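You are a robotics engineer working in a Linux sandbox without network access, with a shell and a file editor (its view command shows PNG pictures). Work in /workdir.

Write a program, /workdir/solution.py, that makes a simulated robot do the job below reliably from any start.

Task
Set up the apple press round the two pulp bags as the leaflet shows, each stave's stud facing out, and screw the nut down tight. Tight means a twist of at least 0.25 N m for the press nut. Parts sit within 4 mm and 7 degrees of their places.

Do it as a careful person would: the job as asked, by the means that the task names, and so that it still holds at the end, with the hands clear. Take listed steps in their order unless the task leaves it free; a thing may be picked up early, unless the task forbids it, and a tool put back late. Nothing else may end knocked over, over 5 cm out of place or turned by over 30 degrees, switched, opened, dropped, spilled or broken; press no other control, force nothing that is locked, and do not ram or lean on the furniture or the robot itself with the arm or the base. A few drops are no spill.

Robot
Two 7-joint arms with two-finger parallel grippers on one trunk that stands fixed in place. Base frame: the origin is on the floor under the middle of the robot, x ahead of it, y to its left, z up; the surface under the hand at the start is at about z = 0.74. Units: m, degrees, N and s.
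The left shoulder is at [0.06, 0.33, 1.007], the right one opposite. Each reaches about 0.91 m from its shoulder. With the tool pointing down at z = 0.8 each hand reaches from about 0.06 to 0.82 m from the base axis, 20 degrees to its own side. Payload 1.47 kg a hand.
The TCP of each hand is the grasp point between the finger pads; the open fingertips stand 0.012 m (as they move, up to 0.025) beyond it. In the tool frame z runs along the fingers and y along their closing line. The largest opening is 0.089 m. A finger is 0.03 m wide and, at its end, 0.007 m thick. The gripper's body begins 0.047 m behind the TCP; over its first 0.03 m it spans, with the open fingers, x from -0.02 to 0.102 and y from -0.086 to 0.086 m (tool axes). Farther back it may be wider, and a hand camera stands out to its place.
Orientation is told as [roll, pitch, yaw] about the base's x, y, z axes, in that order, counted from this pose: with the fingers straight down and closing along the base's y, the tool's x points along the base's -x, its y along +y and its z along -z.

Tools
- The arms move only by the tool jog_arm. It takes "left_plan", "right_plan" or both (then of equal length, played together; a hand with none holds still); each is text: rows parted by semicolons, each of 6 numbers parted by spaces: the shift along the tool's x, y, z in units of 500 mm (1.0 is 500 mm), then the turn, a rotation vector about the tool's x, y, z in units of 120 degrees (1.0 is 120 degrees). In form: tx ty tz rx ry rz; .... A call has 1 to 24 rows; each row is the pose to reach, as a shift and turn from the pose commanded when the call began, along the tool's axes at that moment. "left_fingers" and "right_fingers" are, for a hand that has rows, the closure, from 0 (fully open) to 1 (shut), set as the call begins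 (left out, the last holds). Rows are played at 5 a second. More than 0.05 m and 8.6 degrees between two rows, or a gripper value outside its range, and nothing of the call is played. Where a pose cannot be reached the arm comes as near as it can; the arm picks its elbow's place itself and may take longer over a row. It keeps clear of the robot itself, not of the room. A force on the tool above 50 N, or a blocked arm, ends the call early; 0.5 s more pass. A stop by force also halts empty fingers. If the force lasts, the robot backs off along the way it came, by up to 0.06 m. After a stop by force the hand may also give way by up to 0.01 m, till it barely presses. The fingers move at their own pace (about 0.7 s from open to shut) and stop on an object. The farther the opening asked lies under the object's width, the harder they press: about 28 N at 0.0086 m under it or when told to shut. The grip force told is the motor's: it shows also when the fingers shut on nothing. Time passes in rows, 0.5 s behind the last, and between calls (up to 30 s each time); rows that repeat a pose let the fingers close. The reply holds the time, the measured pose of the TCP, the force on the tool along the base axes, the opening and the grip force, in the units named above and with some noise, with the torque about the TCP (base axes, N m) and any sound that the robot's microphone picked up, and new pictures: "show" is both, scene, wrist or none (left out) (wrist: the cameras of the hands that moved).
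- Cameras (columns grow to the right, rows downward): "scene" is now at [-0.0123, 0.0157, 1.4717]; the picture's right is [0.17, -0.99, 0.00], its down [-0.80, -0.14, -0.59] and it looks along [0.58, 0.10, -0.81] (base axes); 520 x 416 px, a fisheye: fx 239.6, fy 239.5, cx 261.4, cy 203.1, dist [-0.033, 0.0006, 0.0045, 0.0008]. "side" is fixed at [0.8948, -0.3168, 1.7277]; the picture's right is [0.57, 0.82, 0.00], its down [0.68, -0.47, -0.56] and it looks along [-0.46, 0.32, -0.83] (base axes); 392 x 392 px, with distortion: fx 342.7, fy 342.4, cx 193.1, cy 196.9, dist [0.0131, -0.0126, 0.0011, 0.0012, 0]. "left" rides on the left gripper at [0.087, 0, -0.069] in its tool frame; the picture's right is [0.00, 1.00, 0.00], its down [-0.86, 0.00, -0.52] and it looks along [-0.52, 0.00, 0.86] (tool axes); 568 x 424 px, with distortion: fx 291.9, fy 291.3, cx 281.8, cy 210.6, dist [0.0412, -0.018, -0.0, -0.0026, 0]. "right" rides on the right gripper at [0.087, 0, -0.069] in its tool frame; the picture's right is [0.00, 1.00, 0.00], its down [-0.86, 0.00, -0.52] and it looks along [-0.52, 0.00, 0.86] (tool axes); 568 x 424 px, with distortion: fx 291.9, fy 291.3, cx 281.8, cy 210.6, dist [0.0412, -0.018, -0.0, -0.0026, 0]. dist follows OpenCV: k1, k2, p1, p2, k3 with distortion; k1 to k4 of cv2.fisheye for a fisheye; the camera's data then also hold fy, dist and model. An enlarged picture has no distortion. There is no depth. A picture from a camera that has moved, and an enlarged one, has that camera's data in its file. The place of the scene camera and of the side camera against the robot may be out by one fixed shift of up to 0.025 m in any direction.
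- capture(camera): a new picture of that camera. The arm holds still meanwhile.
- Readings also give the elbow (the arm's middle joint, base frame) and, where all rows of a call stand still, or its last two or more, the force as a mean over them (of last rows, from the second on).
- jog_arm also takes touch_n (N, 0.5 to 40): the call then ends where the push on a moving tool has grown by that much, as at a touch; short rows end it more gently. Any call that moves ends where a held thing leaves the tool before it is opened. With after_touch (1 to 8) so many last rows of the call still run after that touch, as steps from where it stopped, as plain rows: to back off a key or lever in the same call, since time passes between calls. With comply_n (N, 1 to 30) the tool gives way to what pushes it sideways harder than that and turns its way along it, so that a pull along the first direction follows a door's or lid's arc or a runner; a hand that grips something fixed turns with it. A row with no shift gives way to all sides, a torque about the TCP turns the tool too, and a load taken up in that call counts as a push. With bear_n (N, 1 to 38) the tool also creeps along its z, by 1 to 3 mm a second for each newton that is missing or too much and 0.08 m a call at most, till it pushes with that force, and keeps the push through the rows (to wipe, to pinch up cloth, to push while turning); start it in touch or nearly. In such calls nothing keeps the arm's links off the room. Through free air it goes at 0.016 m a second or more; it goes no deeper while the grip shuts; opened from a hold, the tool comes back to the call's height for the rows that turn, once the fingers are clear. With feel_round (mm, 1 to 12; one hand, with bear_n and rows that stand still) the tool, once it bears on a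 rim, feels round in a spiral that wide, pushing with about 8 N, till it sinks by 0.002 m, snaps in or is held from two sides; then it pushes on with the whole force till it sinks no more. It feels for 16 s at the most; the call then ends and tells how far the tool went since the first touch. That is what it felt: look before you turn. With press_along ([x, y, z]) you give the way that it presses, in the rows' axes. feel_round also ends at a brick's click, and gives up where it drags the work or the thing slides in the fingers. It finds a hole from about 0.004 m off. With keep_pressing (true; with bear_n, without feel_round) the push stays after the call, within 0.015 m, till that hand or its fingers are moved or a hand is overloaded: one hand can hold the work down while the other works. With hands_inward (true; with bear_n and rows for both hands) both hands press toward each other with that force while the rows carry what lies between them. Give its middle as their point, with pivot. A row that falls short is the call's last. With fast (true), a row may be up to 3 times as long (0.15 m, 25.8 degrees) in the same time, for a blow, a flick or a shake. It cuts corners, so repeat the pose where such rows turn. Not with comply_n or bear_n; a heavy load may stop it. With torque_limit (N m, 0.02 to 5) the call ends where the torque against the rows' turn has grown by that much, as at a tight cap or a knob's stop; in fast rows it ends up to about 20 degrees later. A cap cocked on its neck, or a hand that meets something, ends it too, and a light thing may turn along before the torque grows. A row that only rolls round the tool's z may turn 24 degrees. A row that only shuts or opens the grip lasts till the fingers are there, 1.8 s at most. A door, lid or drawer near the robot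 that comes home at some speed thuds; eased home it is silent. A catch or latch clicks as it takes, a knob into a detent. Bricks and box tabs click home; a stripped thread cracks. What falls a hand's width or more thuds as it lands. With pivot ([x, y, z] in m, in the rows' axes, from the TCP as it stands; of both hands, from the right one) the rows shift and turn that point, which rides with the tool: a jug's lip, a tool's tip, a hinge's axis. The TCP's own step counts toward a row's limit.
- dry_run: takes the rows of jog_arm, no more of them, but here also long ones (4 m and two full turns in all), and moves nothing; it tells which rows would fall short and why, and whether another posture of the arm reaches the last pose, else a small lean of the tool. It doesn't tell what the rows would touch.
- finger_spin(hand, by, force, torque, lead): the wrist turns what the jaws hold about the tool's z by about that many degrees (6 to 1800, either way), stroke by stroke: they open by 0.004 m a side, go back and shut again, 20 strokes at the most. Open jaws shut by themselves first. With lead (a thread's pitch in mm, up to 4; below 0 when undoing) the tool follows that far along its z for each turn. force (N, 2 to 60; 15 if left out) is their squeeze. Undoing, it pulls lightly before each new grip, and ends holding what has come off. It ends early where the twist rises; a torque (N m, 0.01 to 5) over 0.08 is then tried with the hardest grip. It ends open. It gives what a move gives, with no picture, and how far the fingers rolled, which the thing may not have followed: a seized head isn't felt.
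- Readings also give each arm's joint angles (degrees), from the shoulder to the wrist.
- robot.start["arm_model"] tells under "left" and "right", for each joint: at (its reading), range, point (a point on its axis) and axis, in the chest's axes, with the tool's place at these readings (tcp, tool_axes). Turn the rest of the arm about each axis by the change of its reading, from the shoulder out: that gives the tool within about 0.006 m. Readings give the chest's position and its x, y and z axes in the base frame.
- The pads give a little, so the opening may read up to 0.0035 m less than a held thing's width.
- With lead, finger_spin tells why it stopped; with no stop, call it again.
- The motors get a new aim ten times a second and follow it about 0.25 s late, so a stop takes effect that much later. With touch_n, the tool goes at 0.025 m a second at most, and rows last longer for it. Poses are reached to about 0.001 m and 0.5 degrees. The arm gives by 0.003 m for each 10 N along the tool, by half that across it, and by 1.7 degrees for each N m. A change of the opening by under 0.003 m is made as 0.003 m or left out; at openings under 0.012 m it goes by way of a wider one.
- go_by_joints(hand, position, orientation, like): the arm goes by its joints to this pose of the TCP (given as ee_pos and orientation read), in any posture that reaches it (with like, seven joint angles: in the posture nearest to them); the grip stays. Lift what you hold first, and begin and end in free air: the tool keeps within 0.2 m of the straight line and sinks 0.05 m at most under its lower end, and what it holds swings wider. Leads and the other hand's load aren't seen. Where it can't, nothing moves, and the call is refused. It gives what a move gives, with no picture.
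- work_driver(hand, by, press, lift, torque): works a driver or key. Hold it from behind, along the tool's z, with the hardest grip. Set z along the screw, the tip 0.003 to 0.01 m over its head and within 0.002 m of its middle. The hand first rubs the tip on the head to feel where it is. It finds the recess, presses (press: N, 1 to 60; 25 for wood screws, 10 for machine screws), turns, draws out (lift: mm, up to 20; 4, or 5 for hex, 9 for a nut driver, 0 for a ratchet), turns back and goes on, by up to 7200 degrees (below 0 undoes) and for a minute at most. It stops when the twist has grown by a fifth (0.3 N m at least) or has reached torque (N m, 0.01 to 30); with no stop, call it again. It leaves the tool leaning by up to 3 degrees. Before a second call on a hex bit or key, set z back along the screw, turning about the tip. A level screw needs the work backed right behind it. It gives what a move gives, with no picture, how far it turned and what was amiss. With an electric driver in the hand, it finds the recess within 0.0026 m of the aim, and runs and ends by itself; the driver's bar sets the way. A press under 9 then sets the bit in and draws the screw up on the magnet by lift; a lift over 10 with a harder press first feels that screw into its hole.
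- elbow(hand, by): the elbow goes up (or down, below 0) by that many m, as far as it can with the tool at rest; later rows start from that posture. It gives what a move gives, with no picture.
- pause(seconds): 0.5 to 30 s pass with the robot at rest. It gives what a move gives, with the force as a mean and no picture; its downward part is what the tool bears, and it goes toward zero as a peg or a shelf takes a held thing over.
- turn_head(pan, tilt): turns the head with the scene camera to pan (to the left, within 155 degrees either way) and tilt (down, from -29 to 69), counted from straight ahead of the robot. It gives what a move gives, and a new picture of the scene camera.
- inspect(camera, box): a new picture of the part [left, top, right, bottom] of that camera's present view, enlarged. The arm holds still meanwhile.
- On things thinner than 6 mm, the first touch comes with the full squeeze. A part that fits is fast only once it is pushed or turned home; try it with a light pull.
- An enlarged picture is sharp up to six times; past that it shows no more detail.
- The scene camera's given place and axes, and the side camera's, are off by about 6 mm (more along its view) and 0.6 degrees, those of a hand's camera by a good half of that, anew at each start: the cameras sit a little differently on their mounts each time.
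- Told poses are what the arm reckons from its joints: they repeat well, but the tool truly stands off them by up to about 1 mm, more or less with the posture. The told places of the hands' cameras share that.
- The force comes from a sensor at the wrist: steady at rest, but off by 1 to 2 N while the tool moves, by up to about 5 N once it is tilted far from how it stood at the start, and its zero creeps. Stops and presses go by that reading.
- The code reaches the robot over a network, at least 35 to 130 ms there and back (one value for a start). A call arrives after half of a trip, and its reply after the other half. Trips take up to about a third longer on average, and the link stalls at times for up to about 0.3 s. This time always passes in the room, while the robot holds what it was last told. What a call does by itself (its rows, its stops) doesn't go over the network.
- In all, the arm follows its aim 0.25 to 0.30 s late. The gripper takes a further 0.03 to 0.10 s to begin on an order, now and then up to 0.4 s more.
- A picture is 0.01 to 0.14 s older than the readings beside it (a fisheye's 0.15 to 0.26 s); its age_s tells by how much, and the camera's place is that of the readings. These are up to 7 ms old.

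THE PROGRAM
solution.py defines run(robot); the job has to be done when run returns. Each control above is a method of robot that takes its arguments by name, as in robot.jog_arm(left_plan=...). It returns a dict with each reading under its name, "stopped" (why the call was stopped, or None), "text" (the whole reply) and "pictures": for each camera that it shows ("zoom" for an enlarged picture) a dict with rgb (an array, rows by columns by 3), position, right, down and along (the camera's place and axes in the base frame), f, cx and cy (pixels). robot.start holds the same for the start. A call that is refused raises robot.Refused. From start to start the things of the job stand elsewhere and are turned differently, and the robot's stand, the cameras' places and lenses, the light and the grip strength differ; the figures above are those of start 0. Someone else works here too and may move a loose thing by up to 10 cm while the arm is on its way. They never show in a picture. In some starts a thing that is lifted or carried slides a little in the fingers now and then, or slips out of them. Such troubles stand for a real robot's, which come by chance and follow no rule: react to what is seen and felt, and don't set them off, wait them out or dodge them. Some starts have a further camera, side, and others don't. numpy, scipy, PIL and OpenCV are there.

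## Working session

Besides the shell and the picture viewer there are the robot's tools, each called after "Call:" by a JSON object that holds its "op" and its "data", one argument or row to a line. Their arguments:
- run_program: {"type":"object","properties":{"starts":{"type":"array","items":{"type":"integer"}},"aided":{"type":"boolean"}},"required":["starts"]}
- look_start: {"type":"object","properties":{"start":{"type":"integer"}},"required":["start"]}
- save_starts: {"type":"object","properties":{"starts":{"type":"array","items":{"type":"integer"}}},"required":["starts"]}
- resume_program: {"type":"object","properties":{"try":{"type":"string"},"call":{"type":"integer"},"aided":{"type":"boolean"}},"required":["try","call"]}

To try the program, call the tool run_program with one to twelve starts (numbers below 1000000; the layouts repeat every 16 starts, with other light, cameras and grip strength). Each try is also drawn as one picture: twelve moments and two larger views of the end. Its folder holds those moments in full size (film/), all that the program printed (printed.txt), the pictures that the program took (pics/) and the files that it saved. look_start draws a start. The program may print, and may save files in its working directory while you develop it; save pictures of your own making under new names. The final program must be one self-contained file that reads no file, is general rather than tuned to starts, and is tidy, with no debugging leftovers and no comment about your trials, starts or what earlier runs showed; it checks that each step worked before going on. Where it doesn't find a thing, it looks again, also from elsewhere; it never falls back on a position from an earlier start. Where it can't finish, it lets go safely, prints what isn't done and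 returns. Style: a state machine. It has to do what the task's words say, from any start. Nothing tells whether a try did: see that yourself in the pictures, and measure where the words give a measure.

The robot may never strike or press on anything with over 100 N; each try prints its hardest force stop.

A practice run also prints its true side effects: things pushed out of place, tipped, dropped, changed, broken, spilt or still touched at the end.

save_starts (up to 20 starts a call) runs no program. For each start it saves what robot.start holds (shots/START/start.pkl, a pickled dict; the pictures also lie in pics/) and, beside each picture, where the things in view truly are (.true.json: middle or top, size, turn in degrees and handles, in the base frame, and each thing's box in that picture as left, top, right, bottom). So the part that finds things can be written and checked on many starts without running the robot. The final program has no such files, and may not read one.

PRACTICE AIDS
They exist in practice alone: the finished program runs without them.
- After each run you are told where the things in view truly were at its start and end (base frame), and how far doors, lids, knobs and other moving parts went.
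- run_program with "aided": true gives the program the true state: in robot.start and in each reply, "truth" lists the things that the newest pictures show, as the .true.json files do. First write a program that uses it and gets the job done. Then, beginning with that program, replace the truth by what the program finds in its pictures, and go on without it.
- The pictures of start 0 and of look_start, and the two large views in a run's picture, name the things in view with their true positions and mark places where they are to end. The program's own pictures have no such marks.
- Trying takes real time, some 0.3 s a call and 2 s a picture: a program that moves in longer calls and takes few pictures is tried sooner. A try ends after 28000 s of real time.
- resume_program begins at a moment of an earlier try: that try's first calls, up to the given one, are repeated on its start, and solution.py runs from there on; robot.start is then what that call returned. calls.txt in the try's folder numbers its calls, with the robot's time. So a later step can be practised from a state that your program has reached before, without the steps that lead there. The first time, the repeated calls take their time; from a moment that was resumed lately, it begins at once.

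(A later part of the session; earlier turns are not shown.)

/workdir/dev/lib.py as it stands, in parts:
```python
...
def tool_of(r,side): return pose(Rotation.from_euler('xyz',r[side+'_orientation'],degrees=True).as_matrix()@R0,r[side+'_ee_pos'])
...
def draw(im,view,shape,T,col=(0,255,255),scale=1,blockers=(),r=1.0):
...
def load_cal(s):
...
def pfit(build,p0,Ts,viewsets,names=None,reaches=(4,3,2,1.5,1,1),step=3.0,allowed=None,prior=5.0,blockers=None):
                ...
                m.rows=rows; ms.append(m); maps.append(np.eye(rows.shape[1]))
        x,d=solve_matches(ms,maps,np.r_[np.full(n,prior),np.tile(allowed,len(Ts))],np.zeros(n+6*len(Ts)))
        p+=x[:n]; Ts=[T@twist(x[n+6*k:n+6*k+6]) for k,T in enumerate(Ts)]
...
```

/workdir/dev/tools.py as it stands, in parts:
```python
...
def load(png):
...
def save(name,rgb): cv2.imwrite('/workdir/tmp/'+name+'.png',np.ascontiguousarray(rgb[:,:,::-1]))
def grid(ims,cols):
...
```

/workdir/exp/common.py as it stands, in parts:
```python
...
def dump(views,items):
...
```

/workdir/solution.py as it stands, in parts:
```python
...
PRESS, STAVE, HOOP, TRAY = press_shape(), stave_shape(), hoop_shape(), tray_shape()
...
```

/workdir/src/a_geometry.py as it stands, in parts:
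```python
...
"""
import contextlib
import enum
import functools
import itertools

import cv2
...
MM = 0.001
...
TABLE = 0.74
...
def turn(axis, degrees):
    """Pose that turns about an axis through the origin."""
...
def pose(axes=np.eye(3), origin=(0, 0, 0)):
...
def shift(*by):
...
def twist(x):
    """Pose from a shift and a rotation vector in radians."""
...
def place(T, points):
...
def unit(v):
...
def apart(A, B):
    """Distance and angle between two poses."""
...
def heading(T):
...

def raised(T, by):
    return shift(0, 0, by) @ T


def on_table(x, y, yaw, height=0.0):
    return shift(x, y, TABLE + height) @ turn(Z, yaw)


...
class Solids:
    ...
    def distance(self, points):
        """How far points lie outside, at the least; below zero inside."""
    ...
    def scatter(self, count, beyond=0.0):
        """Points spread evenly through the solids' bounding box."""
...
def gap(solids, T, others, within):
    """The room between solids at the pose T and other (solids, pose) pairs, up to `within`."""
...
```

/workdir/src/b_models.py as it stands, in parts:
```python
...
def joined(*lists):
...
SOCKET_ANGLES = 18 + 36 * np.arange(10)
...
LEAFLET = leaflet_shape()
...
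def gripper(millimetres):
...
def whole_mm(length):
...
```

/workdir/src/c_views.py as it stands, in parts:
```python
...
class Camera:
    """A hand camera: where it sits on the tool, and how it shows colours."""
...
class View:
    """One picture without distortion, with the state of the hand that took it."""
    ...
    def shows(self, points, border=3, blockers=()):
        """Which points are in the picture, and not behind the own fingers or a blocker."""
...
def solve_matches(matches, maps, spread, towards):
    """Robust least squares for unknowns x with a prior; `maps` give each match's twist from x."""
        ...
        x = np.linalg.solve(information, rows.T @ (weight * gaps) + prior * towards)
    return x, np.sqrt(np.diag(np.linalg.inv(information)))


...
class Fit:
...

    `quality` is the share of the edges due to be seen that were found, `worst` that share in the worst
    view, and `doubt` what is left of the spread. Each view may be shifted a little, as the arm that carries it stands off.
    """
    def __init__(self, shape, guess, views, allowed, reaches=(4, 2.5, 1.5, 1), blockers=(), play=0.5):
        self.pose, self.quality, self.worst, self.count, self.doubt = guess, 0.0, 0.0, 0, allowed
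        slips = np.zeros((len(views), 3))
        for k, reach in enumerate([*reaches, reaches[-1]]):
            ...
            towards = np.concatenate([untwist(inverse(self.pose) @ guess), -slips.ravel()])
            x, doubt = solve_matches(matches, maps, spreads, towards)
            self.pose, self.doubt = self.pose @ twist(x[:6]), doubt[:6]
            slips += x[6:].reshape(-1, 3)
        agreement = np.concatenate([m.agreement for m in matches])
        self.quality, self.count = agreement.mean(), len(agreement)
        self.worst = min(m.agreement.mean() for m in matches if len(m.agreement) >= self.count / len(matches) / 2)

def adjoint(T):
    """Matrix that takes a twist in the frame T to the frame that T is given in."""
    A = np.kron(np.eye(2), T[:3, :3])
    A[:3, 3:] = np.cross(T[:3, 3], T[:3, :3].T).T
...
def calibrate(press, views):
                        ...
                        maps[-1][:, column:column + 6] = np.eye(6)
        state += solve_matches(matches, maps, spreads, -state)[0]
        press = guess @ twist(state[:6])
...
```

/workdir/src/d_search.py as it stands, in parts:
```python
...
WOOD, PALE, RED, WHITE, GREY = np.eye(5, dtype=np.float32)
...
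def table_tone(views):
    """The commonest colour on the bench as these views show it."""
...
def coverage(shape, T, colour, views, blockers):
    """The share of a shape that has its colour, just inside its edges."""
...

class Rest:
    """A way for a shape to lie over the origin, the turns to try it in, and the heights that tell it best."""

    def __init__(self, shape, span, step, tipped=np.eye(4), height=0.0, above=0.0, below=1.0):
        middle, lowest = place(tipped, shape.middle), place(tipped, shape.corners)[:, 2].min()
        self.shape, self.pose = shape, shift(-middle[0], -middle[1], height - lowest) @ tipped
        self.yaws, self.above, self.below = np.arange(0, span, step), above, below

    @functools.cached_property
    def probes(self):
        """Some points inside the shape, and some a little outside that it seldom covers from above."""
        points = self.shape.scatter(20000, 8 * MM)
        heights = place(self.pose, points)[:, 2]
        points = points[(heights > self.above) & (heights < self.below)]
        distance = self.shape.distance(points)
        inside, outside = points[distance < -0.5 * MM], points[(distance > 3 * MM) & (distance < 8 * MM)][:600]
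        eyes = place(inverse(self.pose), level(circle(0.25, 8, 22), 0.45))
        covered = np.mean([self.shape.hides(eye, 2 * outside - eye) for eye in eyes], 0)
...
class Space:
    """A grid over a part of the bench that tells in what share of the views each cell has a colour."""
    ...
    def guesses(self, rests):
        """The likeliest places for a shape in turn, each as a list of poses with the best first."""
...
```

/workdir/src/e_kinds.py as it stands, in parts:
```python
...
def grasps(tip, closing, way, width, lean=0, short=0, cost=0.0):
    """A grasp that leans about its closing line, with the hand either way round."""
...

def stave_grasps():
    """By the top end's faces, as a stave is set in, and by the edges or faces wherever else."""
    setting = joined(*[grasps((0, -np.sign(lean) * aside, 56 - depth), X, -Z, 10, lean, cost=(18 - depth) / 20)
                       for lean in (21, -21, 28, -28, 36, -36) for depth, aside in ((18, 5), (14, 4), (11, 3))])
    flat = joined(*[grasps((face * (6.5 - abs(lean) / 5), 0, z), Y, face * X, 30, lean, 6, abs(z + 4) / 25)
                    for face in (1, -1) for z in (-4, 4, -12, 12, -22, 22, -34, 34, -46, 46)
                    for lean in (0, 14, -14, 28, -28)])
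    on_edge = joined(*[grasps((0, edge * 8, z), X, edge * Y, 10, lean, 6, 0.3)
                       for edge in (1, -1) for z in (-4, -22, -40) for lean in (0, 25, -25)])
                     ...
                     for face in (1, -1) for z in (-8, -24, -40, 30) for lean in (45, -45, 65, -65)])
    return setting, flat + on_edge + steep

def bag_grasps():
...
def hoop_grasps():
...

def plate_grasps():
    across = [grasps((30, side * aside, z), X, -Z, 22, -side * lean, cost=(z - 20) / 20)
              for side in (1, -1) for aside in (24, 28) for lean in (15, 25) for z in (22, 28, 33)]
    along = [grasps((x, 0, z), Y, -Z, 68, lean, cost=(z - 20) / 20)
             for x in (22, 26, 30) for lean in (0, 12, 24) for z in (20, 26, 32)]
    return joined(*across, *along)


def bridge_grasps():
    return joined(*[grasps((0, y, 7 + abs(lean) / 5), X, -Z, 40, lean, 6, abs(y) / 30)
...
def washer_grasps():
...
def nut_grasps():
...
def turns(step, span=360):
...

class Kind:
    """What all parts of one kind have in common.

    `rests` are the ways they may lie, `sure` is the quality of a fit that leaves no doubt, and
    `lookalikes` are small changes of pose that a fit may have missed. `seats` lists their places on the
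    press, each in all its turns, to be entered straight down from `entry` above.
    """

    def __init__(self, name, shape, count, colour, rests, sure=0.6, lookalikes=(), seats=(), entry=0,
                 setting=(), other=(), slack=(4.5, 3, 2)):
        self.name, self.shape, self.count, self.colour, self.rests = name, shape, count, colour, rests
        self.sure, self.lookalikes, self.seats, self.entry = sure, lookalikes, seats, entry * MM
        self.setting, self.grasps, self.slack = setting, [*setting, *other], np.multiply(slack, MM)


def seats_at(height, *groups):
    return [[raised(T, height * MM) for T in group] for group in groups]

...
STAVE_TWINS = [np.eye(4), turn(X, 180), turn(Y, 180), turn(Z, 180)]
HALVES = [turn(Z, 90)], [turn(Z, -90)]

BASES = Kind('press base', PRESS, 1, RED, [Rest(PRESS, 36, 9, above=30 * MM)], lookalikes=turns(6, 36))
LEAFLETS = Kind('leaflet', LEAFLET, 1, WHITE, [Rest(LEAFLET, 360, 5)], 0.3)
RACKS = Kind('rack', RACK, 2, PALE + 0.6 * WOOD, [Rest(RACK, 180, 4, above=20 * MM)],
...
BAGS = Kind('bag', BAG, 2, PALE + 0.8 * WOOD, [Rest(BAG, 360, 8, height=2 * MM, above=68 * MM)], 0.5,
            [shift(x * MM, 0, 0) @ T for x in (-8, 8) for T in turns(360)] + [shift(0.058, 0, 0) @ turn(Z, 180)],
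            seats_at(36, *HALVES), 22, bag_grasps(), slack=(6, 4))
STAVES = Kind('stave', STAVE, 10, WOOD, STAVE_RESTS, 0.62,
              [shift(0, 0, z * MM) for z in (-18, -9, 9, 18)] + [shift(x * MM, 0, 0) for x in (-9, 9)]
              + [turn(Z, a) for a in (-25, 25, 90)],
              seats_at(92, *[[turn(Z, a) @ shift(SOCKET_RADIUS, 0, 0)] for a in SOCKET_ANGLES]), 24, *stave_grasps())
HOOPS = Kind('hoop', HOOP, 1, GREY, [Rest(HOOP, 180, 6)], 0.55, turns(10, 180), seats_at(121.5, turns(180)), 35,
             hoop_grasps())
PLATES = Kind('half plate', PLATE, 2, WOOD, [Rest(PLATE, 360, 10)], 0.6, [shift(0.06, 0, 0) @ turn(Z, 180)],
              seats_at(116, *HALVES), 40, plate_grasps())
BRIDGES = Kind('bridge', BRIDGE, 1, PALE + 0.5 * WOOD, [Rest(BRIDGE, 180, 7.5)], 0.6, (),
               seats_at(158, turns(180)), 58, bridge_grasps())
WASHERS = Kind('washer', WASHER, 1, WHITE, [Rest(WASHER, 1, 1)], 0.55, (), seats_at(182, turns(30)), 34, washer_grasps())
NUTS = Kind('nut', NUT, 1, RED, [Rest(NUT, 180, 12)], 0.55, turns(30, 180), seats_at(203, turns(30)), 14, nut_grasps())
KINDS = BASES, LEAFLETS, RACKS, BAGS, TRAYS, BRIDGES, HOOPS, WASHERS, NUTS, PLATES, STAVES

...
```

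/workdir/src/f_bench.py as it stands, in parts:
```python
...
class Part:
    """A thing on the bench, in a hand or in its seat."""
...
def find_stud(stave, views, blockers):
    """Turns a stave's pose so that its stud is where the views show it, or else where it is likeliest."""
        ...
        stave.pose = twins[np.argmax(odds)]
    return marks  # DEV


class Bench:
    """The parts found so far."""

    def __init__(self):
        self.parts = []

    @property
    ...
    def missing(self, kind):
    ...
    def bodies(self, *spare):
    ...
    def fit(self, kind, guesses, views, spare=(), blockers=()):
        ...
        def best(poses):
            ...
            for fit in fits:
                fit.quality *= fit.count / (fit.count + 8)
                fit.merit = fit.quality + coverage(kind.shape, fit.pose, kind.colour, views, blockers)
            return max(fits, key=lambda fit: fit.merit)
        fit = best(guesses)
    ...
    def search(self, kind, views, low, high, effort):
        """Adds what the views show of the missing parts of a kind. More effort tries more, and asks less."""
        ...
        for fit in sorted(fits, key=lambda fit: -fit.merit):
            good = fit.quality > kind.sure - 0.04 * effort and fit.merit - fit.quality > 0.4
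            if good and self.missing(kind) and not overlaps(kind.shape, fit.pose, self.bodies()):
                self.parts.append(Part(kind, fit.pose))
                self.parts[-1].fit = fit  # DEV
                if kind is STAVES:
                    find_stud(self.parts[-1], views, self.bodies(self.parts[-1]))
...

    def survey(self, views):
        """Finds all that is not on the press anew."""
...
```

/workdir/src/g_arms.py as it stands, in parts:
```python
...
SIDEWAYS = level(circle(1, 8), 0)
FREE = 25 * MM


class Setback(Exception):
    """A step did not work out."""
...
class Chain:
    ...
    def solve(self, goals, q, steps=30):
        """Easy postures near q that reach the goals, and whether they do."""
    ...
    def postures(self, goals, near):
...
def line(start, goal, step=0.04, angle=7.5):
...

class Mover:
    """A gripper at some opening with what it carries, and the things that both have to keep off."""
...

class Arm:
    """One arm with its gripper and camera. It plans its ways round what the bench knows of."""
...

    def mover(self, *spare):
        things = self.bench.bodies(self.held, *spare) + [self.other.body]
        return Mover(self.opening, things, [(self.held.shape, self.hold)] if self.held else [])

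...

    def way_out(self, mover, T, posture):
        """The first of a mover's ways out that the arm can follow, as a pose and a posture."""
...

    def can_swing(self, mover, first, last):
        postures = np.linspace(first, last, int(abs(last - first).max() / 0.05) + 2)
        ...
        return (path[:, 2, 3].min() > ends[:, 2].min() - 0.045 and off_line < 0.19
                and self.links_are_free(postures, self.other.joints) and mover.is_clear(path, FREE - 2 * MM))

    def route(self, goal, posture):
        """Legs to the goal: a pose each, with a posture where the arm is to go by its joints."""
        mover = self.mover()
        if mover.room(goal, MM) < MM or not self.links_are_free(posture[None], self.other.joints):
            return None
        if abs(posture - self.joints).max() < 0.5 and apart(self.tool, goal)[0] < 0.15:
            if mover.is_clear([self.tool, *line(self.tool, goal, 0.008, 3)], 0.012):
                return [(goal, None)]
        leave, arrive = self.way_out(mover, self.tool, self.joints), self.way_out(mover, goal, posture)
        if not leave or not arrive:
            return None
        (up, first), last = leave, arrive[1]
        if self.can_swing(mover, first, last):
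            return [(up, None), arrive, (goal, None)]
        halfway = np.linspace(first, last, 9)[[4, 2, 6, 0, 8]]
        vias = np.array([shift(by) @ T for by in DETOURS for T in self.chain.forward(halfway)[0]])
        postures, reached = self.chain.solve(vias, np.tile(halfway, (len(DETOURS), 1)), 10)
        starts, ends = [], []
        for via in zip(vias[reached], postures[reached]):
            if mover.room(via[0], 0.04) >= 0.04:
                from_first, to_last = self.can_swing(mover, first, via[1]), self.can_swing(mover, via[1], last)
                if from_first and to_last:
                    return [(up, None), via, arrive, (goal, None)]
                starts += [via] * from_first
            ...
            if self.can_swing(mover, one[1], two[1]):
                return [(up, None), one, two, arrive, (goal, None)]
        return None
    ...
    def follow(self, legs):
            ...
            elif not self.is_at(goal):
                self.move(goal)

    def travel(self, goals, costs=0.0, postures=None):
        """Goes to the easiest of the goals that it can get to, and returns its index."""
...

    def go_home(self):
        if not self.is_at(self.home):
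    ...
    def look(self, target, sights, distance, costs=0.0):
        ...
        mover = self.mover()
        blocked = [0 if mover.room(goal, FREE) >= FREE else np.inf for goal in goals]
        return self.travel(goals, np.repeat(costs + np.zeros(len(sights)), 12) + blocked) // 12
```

View /workdir/tmp/a.png

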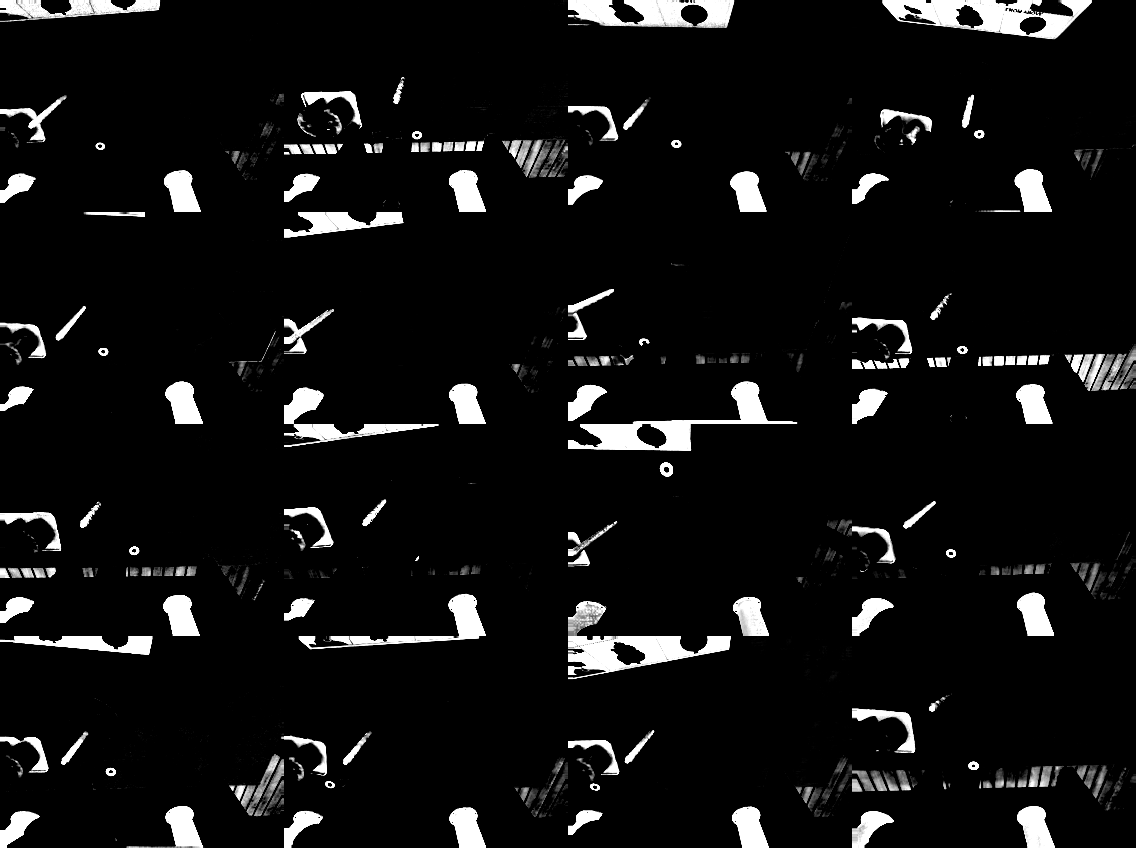

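```bash
cd /workdir; python3 - <<'E'
p='src/d_search.py'; s=open(p).read()
a=s.index("class Rest:"); b=s.index("        distance = self.shape.distance(points)")
s=s[:a]+'''class Rest:
    """A way for a shape to lie over the origin, and the turns to try it in.

    The part of the shape that tells it best lies higher than `above` and at an x under `before`.
    """

    def __init__(self, shape, span, step, tipped=np.eye(4), height=0.0, above=0.0, before=1.0):
        middle, lowest = place(tipped, shape.middle), place(tipped, shape.corners)[:, 2].min()
        self.shape, self.pose = shape, shift(-middle[0], -middle[1], height - lowest) @ tipped
        self.yaws, self.above, self.before = np.arange(0, span, step) - span // 2, above, before

    @functools.cached_property
    def probes(self):
        """Some points inside the shape, and some a little outside that it seldom covers from above."""
        points = self.shape.scatter(20000, 8 * MM)
        points = points[(place(self.pose, points)[:, 2] > self.above) & (points[:, 0] < self.before)]
'''+s[b:]
open(p,'w').write(s)
p='src/e_kinds.py'; s=open(p).read()
s=s.replace("[Rest(LEAFLET, 360, 5)], 0.3)","[Rest(LEAFLET, 90, 2, before=30 * MM)], 0.4,\n                [shift(0, y * MM, 0) for y in (-30, -15, 15, 30)])")
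open(p,'w').write(s)
E
cat > tmp/l3.py <<'E'
import sys; sys.path.insert(0,'/workdir/dev')
from lib import *
def start_views(s):
    st=pickle.load(open(f'shots/{s}/start.pkl','rb')); out=[]
    for k in ('left','right'):
        T=tool_of(st,k); c=Camera(st['pictures'][k],T); out.append(View(st['pictures'][k],c,T,.0889)); c.table_tone=table_tone(out[-1:])
    return out
ins,out=LEAFLETS.rests[0].probes; print(len(ins),len(out),ins.min(0),ins.max(0),out.min(0),out.max(0))
ims=[]; res={}
for s in range(16,32):
    P,cams,vs=load_cal(s); sv=[v for v in vs if v.tag=='survey']
    for c in cams.values(): c.table_tone=table_tone([v for v in sv if v.camera is c])
    sv+=start_views(s-16)
    b=Bench(); b.parts.append(Part(BASES,P)); t=time.time(); m=P[:2,3]
    gs=Space(sv,m-[.34,.7],m+[.45,.7],WHITE,b.parts).guesses(LEAFLETS.rests)
    print(s,end=' '); fs=[]
    for poses in itertools.islice(gs,3):
        f=b.fit(LEAFLETS,poses[:3],sv); fs.append(f); print((poses[0][:2,3]-m).round(2),round(heading(poses[0])),(f.pose[:2,3]-m).round(2),'%.2f %.2f %d'%(f.quality,f.merit-f.quality,f.count),end=' | ')
    print('%.1f'%(time.time()-t)); f=max(fs,key=lambda f:f.merit); res[s]=f.pose
    ims.append(draw(sv[-1].rgb.copy(),sv[-1],LEAFLET,f.pose,r=2)[::2,::2])
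save('a',grid(ims,4)); pickle.dump(res,open('tmp/leaf.pkl','wb'))
E
python3 tmp/l3.py
```

```text
48 36 [-0.0924 -0.183   0.0009] [-0.0655  0.201   0.0456] [-0.1025 -0.2181  0.    ] [-0.0689  0.2163  0.0511]
16 [ 0.19 -0.07] 1 [ 0.19 -0.04] 0.73 0.76 105 | [ 0.19 -0.04] 1 [ 0.19 -0.04] 0.73 0.76 105 | [ 0.19 -0.12] 3 [ 0.19 -0.1 ] 0.62 0.67 69 | 0.6
17 [ 0.3  -0.59] 43 [ 0.3  -0.58] 0.12 0.67 51 | [ 0.27 -0.57] 41 [ 0.27 -0.57] 0.17 0.36 92 | [ 0.31 -0.57] 43 [ 0.31 -0.57] 0.08 0.78 54 | 0.5
18 [ 0.17 -0.03] -1 [ 0.17 -0.  ] 0.68 0.30 98 | [ 0.18 -0.  ] -3 [0.18 0.01] 0.48 0.45 97 | [ 0.17 -0.04] -5 [ 0.18 -0.01] 0.34 0.43 192 | 0.5
19 [ 0.16 -0.01] -7 [ 0.16 -0.02] 0.45 0.45 90 | [ 0.16 -0.06] -5 [ 0.17 -0.03] 0.48 0.39 83 | [ 0.16 -0.09] -9 [ 0.16 -0.07] 0.50 0.20 56 | 0.5
20 [ 0.21 -0.04] -1 [ 0.22 -0.01] 0.38 0.12 97 | [0.22 0.04] -5 [0.23 0.04] 0.86 0.96 99 | [0.22 0.01] -1 [0.22 0.04] 0.52 0.35 103 | 0.5
21 [ 0.18 -0.02] 7 [0.18 0.01] 0.72 0.89 169 | [ 0.19 -0.07] 7 [ 0.19 -0.07] 0.65 0.69 115 | [ 0.19 -0.  ] 3 [0.18 0.01] 0.72 0.86 169 | 0.6
22 [0.18 0.03] -1 [ 0.18 -0.  ] 0.34 0.30 139 | [0.26 0.13] -33 [0.28 0.15] 0.31 0.51 64 | [0.29 0.14] -41 [0.28 0.12] 0.21 0.64 68 | 0.5
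23 [0.19 0.03] -1 [0.19 0.06] 0.58 0.37 73 | [0.19 0.08] 1 [0.18 0.06] 0.43 0.33 171 | [0.19 0.07] -1 [0.2  0.06] 0.64 0.65 160 | 0.5
24 [ 0.21 -0.08] 7 [ 0.21 -0.1 ] 0.44 0.28 78 | [0.19 0.02] 5 [0.19 0.02] 0.60 0.35 63 | [0.28 0.04] -27 [0.28 0.04] 0.22 0.62 153 | 0.5
25 [0.14 0.05] 7 [0.15 0.04] 0.49 0.55 177 | [0.15 0.01] 3 [0.15 0.04] 0.50 0.57 176 | [0.14 0.03] 7 [0.15 0.04] 0.49 0.54 177 | 0.5
26 [0.17 0.  ] -1 [0.18 0.  ] 0.43 0.52 219 | [ 0.17 -0.03] -1 [ 0.18 -0.  ] 0.57 0.67 223 | [0.17 0.02] -1 [0.17 0.  ] 0.37 0.44 223 | 0.5
27 [0.33 0.06] -31 [0.33 0.06] 0.22 0.39 76 | [0.32 0.06] -35 [0.32 0.06] 0.23 0.35 80 | [0.32 0.05] -35 [0.33 0.07] 0.26 0.57 57 | 0.4
28 [0.2 0. ] -5 [0.21 0.03] 0.61 0.96 175 | [ 0.19 -0.04] -3 [ 0.2  -0.06] 0.31 0.31 68 | [ 0.19 -0.06] -3 [ 0.2  -0.04] 0.33 0.32 74 | 0.4
29 [ 0.21 -0.08] 3 [ 0.21 -0.08] 0.86 0.97 74 | [ 0.21 -0.06] 3 [ 0.21 -0.08] 0.86 0.97 74 | [ 0.21 -0.1 ] 3 [ 0.21 -0.08] 0.60 0.68 147 | 0.5
30 [ 0.16 -0.04] 11 [ 0.17 -0.  ] 0.60 0.84 168 | [ 0.17 -0.02] 7 [ 0.17 -0.  ] 0.60 0.85 168 | [0.16 0.  ] 7 [ 0.16 -0.  ] 0.42 0.40 166 | 0.5
31 [0.33 0.01] 35 [ 0.33 -0.01] 0.21 0.49 137 | [ 0.32 -0.  ] 39 [ 0.32 -0.01] 0.21 0.51 140 | [0.3  0.02] -27 [0.3  0.02] 0.17 0.58 104 | 0.4
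```

```bash
cd /workdir; python3 - <<'E'
p='src/a_geometry.py'; s=open(p).read()
s=s.replace("import contextlib\nimport enum\nimport functools\nimport itertools\n","import collections\nimport contextlib\nimport enum\nimport functools\nimport heapq\nimport itertools\n")
s=s.replace('''def raised(T, by):
    return shift(0, 0, by) @ T
''','''def raised(T, by):
    return shift(0, 0, by) @ T


def backed(tool, by):
    return tool @ shift(0, 0, -by)
''')
open(p,'w').write(s)

p='src/e_kinds.py'; s=open(p).read()
a=s.index("def stave_grasps():"); b=s.index("    flat = joined(")
s=s[:a]+'''def stave_grasps():
    """By the faces at the top end, as a stave is set in; the same at the bottom end; and all other ways."""
    setting, reverse = (
        joined(*[grasps((0, side * aside, end * (56 - depth)), X, -end * Z, 10, side * end * lean,
                        cost=abs(lean - 21) / 40)
                 for side in (1, -1) for lean, depth, aside in ((21, 18, 4), (28, 17, 6), (16, 16, 0), (36, 11, 6))])
        for end in (1, -1))
'''+s[b:]
s=s.replace("    return setting, flat + on_edge + steep","    return setting, reverse, flat + on_edge + steep")
a=s.index("def plate_grasps():"); b=s.index("def bridge_grasps():")
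s=s[:a]+'''def plate_grasps():
    return joined(*[grasps((x, 0, z), Y, -Z, 68, lean, cost=cost) for x, z, lean, cost in (
        (19, 27, 12, 0), (19, 30, 0, 0.3), (16, 30, 12, 0.4), (17, 31, 24, 0.4), (17, 33, -12, 0.8))])


'''+s[b:]
a=s.index("class Kind:"); b=s.index("def seats_at(")
s=s[:a]+'''class Kind:
    """What all parts of one kind have in common.

    `rests` are the ways they may lie, `sure` is the quality of a fit that leaves no doubt, and
    `lookalikes` are small changes of pose that a fit may have missed. `seats` lists their places on the
    press, each in all its turns. A part is lined up at `entry` from its seat, in its own frame, and then
    goes straight down, held by one of the `setting` grasps with `slack` to spare at each open finger.
    """

    def __init__(self, name, shape, count, colour, rests, sure=0.6, lookalikes=(), seats=(), entry=(0, 0, 0),
                 setting=(), other=(), slack=(4.5, 3, 2)):
        self.name, self.shape, self.count, self.colour, self.rests = name, shape, count, colour, rests
        self.sure, self.lookalikes, self.seats, self.entry = sure, lookalikes, seats, np.multiply(entry, MM)
        self.setting, self.grasps, self.slack = setting, [*setting, *other], np.multiply(slack, MM)


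'''+s[b:]
s=s.replace("HALVES = [turn(Z, 90)], [turn(Z, -90)]","STAVE_TOPS, STAVE_BOTTOMS, STAVE_SIDES = stave_grasps()\nHALVES = [turn(Z, 90)], [turn(Z, -90)]")
s=s.replace("seats_at(36, *HALVES), 22, bag_grasps()","seats_at(36, *HALVES), (12, 0, 26), bag_grasps()")
s=s.replace("for a in SOCKET_ANGLES]), 24, *stave_grasps())","for a in SOCKET_ANGLES]), (22, 0, 28),\n              STAVE_TOPS, STAVE_BOTTOMS + STAVE_SIDES)")
s=s.replace("seats_at(121.5, turns(180)), 35,\n             hoop_grasps())","seats_at(121.5, turns(180)),\n             (0, 0, 45), hoop_grasps())")
s=s.replace("seats_at(116, *HALVES), 40,","seats_at(116, *HALVES), (14, 0, 42),")
s=s.replace("seats_at(158, turns(180)), 58,","seats_at(158, turns(180)), (0, 0, 62),")
s=s.replace("0.55, (), seats_at(182, turns(30)), 34, washer_grasps())","0.55, (), seats_at(182, turns(30)),\n               (0, 0, 38), washer_grasps())")
s=s.replace("seats_at(203, turns(30)), 14, nut_grasps())","seats_at(203, turns(30)),\n            (0, 0, 17), nut_grasps())")
open(p,'w').write(s)

p='src/f_bench.py'; s=open(p).read()
s=s.replace("    return marks  # DEV\n","").replace("                self.parts[-1].fit = fit  # DEV\n","")
a=s.index("    def survey(self, views):")
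s=s[:a]+'''    def refit(self, part, views):
        """Measures a resting part again; tells whether it is still about where it was."""
        fit = self.fit(part.kind, [part.pose], views, [part])
        if not fit.convinces(part.kind.sure - 0.08):
            return False
        part.pose = fit.pose
        if part.kind is STAVES:
            find_stud(part, views, self.bodies(part))
        return True

    def survey(self, views, low, high):
        """Measures the loose things that the views show again, and searches an area for those that are missing."""
        for part in [part for part in self.parts if part.seat is None and part.kind is not BASES]:
            shown = sum(view.shows(part.middle[None], 40, self.bodies(part))[0] for view in views)
            if shown >= 2 and not self.refit(part, views):
                self.parts.remove(part)
        for effort in range(3):
            for kind in KINDS:
                if self.missing(kind):
                    self.search(kind, views, low, high, effort)

    def spans(self, spots):
        """Which spots lie among the things that stand on the bench, and so on its top."""
        hull = ConvexHull([part.middle[:2] for part in self.parts] + self.vacated).equations
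        return (spots @ hull[:, :2].T + hull[:, 2]).max(-1) < 0
'''
s=s.replace("    def __init__(self):\n        self.parts = []\n","    def __init__(self):\n        self.parts, self.vacated = [], []\n")
s=s.replace('''                fit.merit = fit.quality + coverage(kind.shape, fit.pose, kind.colour, views, blockers)
''','''                fit.cover = coverage(kind.shape, fit.pose, kind.colour, views, blockers)
''')
s=s.replace('''            good = fit.quality > kind.sure - 0.04 * effort and fit.merit - fit.quality > 0.4
            if good and''','''            good = fit.convinces(kind.sure - 0.04 * effort)
            if good and''')
open(p,'w').write(s)

p='src/c_views.py'; s=open(p).read()
a=s.index("    `quality` is the share of the edges due"); b=s.index("        slips = np.zeros((len(views), 3))")
s=s[:a]+'''    `quality` is the share of the edges due to be seen that were found, and `count` their number. `cover`
    is for the share of the shape that has the right colour. Each view may be shifted a little, as the
    arm that carries it stands off.
    """

    def __init__(self, shape, guess, views, allowed, reaches=(4, 2.5, 1.5, 1), blockers=(), play=0.5):
        self.pose, self.quality, self.count, self.cover = guess, 0.0, 0, 0.0
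'''+s[b:]
s=s.replace('''            x, doubt = solve_matches(matches, maps, spreads, towards)
            self.pose, self.doubt = self.pose @ twist(x[:6]), doubt[:6]
''','''            x = solve_matches(matches, maps, spreads, towards)
            self.pose = self.pose @ twist(x[:6])
''')
a=s.index("        self.quality, self.count = agreement.mean()"); b=s.index("\n\ndef adjoint")
s=s[:a]+'''        self.quality, self.count = agreement.sum() / (len(agreement) + 8), len(agreement)

    @property
    def merit(self):
        return self.quality + self.cover

    def convinces(self, quality):
        return self.quality > quality and self.cover > 0.4
'''+s[b:]
s=s.replace("    return x, np.sqrt(np.diag(np.linalg.inv(information)))\n","    return x\n").replace("solve_matches(matches, maps, spreads, -state)[0]","solve_matches(matches, maps, spreads, -state)")
open(p,'w').write(s)
p='src/f_bench.py'; s=open(p).read()
s=s.replace("                fit.quality *= fit.count / (fit.count + 8)\n","")
open(p,'w').write(s)
p='dev/lib.py'; s=open(p).read()
s=s.replace("x,d=solve_matches(","x=d=solve_matches(")
open(p,'w').write(s)

p='src/g_arms.py'; s=open(p).read()
s=s.replace("FREE = 25 * MM\n","FREE, CRUISE = 25 * MM, TABLE + 0.09\n")
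a=s.index("class Mover:"); b=s.index("class Arm:")
s=s[:a]+'''def finely(poses, step=0.006):
    return [poses[0], *joined(*[line(a, b, step, 3) for a, b in zip(poses, poses[1:])])]


class Mover:
    """A gripper at some opening with what it carries, and the things that both have to keep off."""

    def __init__(self, opening, things, load=()):
        self.things, self.moving = things, [(gripper(whole_mm(opening)), np.eye(4)), *load]

    def room(self, tool, within, floor=TABLE):
        """The least room all round at a pose of the tool, up to `within`."""
        for solids, hold in self.moving:
            T = tool @ hold
            within = gap(solids, T, self.things, min(within, place(T, solids.corners)[:, 2].min() - floor))
        return within

    def is_free(self, tool):
        """Whether a pose is in free air, where the arm may move fast and by its joints."""
        return self.room(tool, FREE, CRUISE) >= FREE

    def is_clear(self, path, margin, growth=0.2, floor=TABLE):
        """Whether a path keeps the margin, or gains on the room at its ends where that is less."""
        ends = [(T[:3, 3], self.room(T, margin, floor)) for T in (path[0], path[-1])]
        for k in sorted(range(len(path)), key=lambda k: (k % 4 != 1, k)):
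            need = min(margin, *(room - MM + growth * np.linalg.norm(path[k][:3, 3] - at) for at, room in ends))
            if self.room(path[k], margin, floor) < need:
                return False
        return True

    def ways_out(self, T):
        """Ways from a pose into free air, the plainest first: straight up, or first some other way."""
        if self.is_free(T):
            yield [T]
        aslant = [unit(Z + aside * way) for aside in (0.35, 1, 8) for way in SIDEWAYS]
        for growth, ways in ((0.15, [Z, -T[:3, 2]]), (0, [Z, -T[:3, 2]]), (0.15, aslant), (0, aslant)):
            for way in ways:
                if not self.is_clear([*finely([T, shift(way * 0.024) @ T], 0.004), T], 0.003, growth):
                    continue
                for distance in (0,) if way is Z else (0.03, 0.05, 0.08):
                    bend = shift(way * distance) @ T
                    out = next(filter(self.is_free, (raised(bend, h) for h in np.arange(0, 0.23, 0.015))), None)
                    if out is not None and self.is_clear(finely([T, bend, out]), 0.003, growth):
                        yield [T, out] if way is Z else [T, bend, out]
                        break


'''+s[b:]
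a=s.index("    def way_out(self, mover, T, posture):"); b=s.index("    def can_swing(")
s=s[:a]+'''    def trace(self, poses, posture):
        """The posture in which the arm ends if it follows the poses from the given one; None if it can't."""
        for T in poses:
            (posture,), (reached,) = self.chain.solve(T[None], posture[None], 6)
            if not reached:
                return None
        return posture

    def way_out(self, mover, T, posture):
        """The first of a mover's ways out that the arm can follow, with its last posture."""
        for way in itertools.islice(mover.ways_out(T), 6):
            if (last := self.trace(way, posture)) is not None:
                return way, last
        return None

'''+s[b:]
s=s.replace("and mover.is_clear(path, FREE - 2 * MM))","and mover.is_clear(path, FREE - 2 * MM, 0, CRUISE))")
a=s.index("    def route(self, goal, posture):"); b=s.index("        halfway = np.linspace(first, last, 9)")
s=s[:a]+'''    def route(self, goal, posture):
        """Legs to the goal: a pose each, with a posture where the arm is to go by its joints."""
        mover = self.mover()
        if mover.room(goal, MM) < MM or not self.links_are_free(posture[None], self.other.joints):
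            return None
        if abs(posture - self.joints).max() < 0.3 and apart(self.tool, goal)[0] < 0.1:
            if mover.is_clear(finely([self.tool, goal]), 0.012):
                return [(goal, None)]
        leave, arrive = self.way_out(mover, self.tool, self.joints), self.way_out(mover, goal, posture)
        if not leave or not arrive:
            return None
        vias = self.vias(mover, leave[1], arrive[1])
        if vias is None:
            return None
        way_out, way_in = ([(T, None) for T in way] for way in (leave[0][1:], arrive[0][-2::-1]))
        return [*way_out, *vias, (arrive[0][-1], arrive[1]), *way_in]

    def vias(self, mover, first, last):
        """Up to two poses, with their postures, by way of which the arm can swing between two postures."""
        if self.can_swing(mover, first, last):
            return []
'''+s[b:]
s=s.replace("if mover.room(via[0], 0.04) >= 0.04:","if mover.room(via[0], 0.04, CRUISE) >= 0.04:")
s=s.replace("return [(up, None), via, arrive, (goal, None)]","return [via]").replace("return [(up, None), one, two, arrive, (goal, None)]","return [one, two]")
s=s.replace("                self.move(goal)\n\n    def travel","                self.move(goal, speed=0.12)\n\n    def travel")
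s=s.replace('''    def go_home(self):''','''    def leave(self):
        """Gets out into free air; by feel and straight up where the known things leave no way."""
        if found := self.way_out(self.mover(), self.tool, self.joints):
            self.follow([(T, None) for T in found[0]])
        elif self.feel(raised(self.tool, 0.12), 12):
            raise Setback(f'the {self.side} hand is caught')

    def ease_in(self, way, opening):
        """Follows a way, by feel where the room gets scarce; tells how far short of its end it stopped."""
        mover, path = self.mover(opening), finely([self.tool, *way], 0.004)
        near = next((k for k, T in enumerate(path) if mover.room(T, 0.012) < 0.012), len(path) - 1)
        if near > 6:
            self.move(*path[1:near], opening=opening)
        elif abs(self.opening - opening) > 3 * MM:
            self.fingers(opening)
        self.play(path[near * (near > 6):], touch_n=6)
        return apart(self.tool, way[-1])[0]

    def grip(self, part, width):
        """Shuts the fingers on a part, which leaves the other hand if that has it."""
        opening = self.opening
        self.fingers(0)
        if not self.grips(width):
            self.fingers(opening)
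            raise Setback(f'the {self.side} hand missed the {part.kind.name}')
        self.other.held = None
        self.take(part, width)

    def release(self, opening):
        self.held = None
        self.fingers(opening)

    def go_home(self):''')
s=s.replace('''    def mover(self, *spare):
        things = self.bench.bodies(self.held, *spare) + [self.other.body]
        return Mover(self.opening, things, [(self.held.shape, self.hold)] if self.held else [])''','''    def mover(self, opening=None):
        things = self.bench.bodies(self.held) + [self.other.body]
        load = [(self.held.shape, self.hold)] if self.held else []
        return Mover(self.opening if opening is None else opening, things, load)''')
s=s.replace("blocked = [0 if mover.room(goal, FREE) >= FREE else np.inf for goal in goals]","blocked = [0 if mover.is_free(goal) else np.inf for goal in goals]")
open(p,'w').write(s)
E
sed -n 195,215p src/g_arms.py >/dev/null; python3 -c "
import sys; sys.path.insert(0,'dev')
from lib import *
P=on_table(0,0,0)
def body(k,i): return (k.shape,P@k.seats[i][0])
th=[(PRESS,P),body(BAGS,0),body(BAGS,1)]+[body(STAVES,i) for i in range(1,10)]
print([round(1000*Mover(.02,th).room(P@STAVES.seats[0][0]@g.pose,.02),1) for g in STAVES.setting])
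print([round(apart(turn(X,180)@a.pose,b.pose)[0]*1000) for a in STAVE_TOPS[:2] for b in STAVE_BOTTOMS])
m=Mover(.02,th); T=P@STAVES.seats[0][0]@STAVES.setting[0].pose
t=time.time()
for i in range(100): m.room(T,.003)
print((time.time()-t)*10,'ms'); t=time.time()
for i in range(100): m.room(raised(T,.1),.025)
print((time.time()-t)*10,'ms',len(gripper(20).skin),len(PRESS.skin),len(PRESS.planes),len(gripper(20).planes))
"
```

```text
[np.float64(3.2), np.float64(3.3), np.float64(2.9), np.float64(2.9), np.float64(1.9), np.float64(1.9), np.float64(2.9), np.float64(2.9), np.float64(3.1), np.float64(3.1), np.float64(2.9), np.float64(2.9), np.float64(2.1), np.float64(2.1), np.float64(2.9), np.float64(2.9)]
[10, 10, 11, 11, 12, 12, 14, 14, 0, 0, 1, 1, 3, 3, 5, 5, 10, 10, 11, 11, 12, 12, 14, 14, 0, 0, 1, 1, 3, 3, 5, 5]
1.6512227058410645 ms
0.33172130584716797 ms 1447 3000 294 80
```

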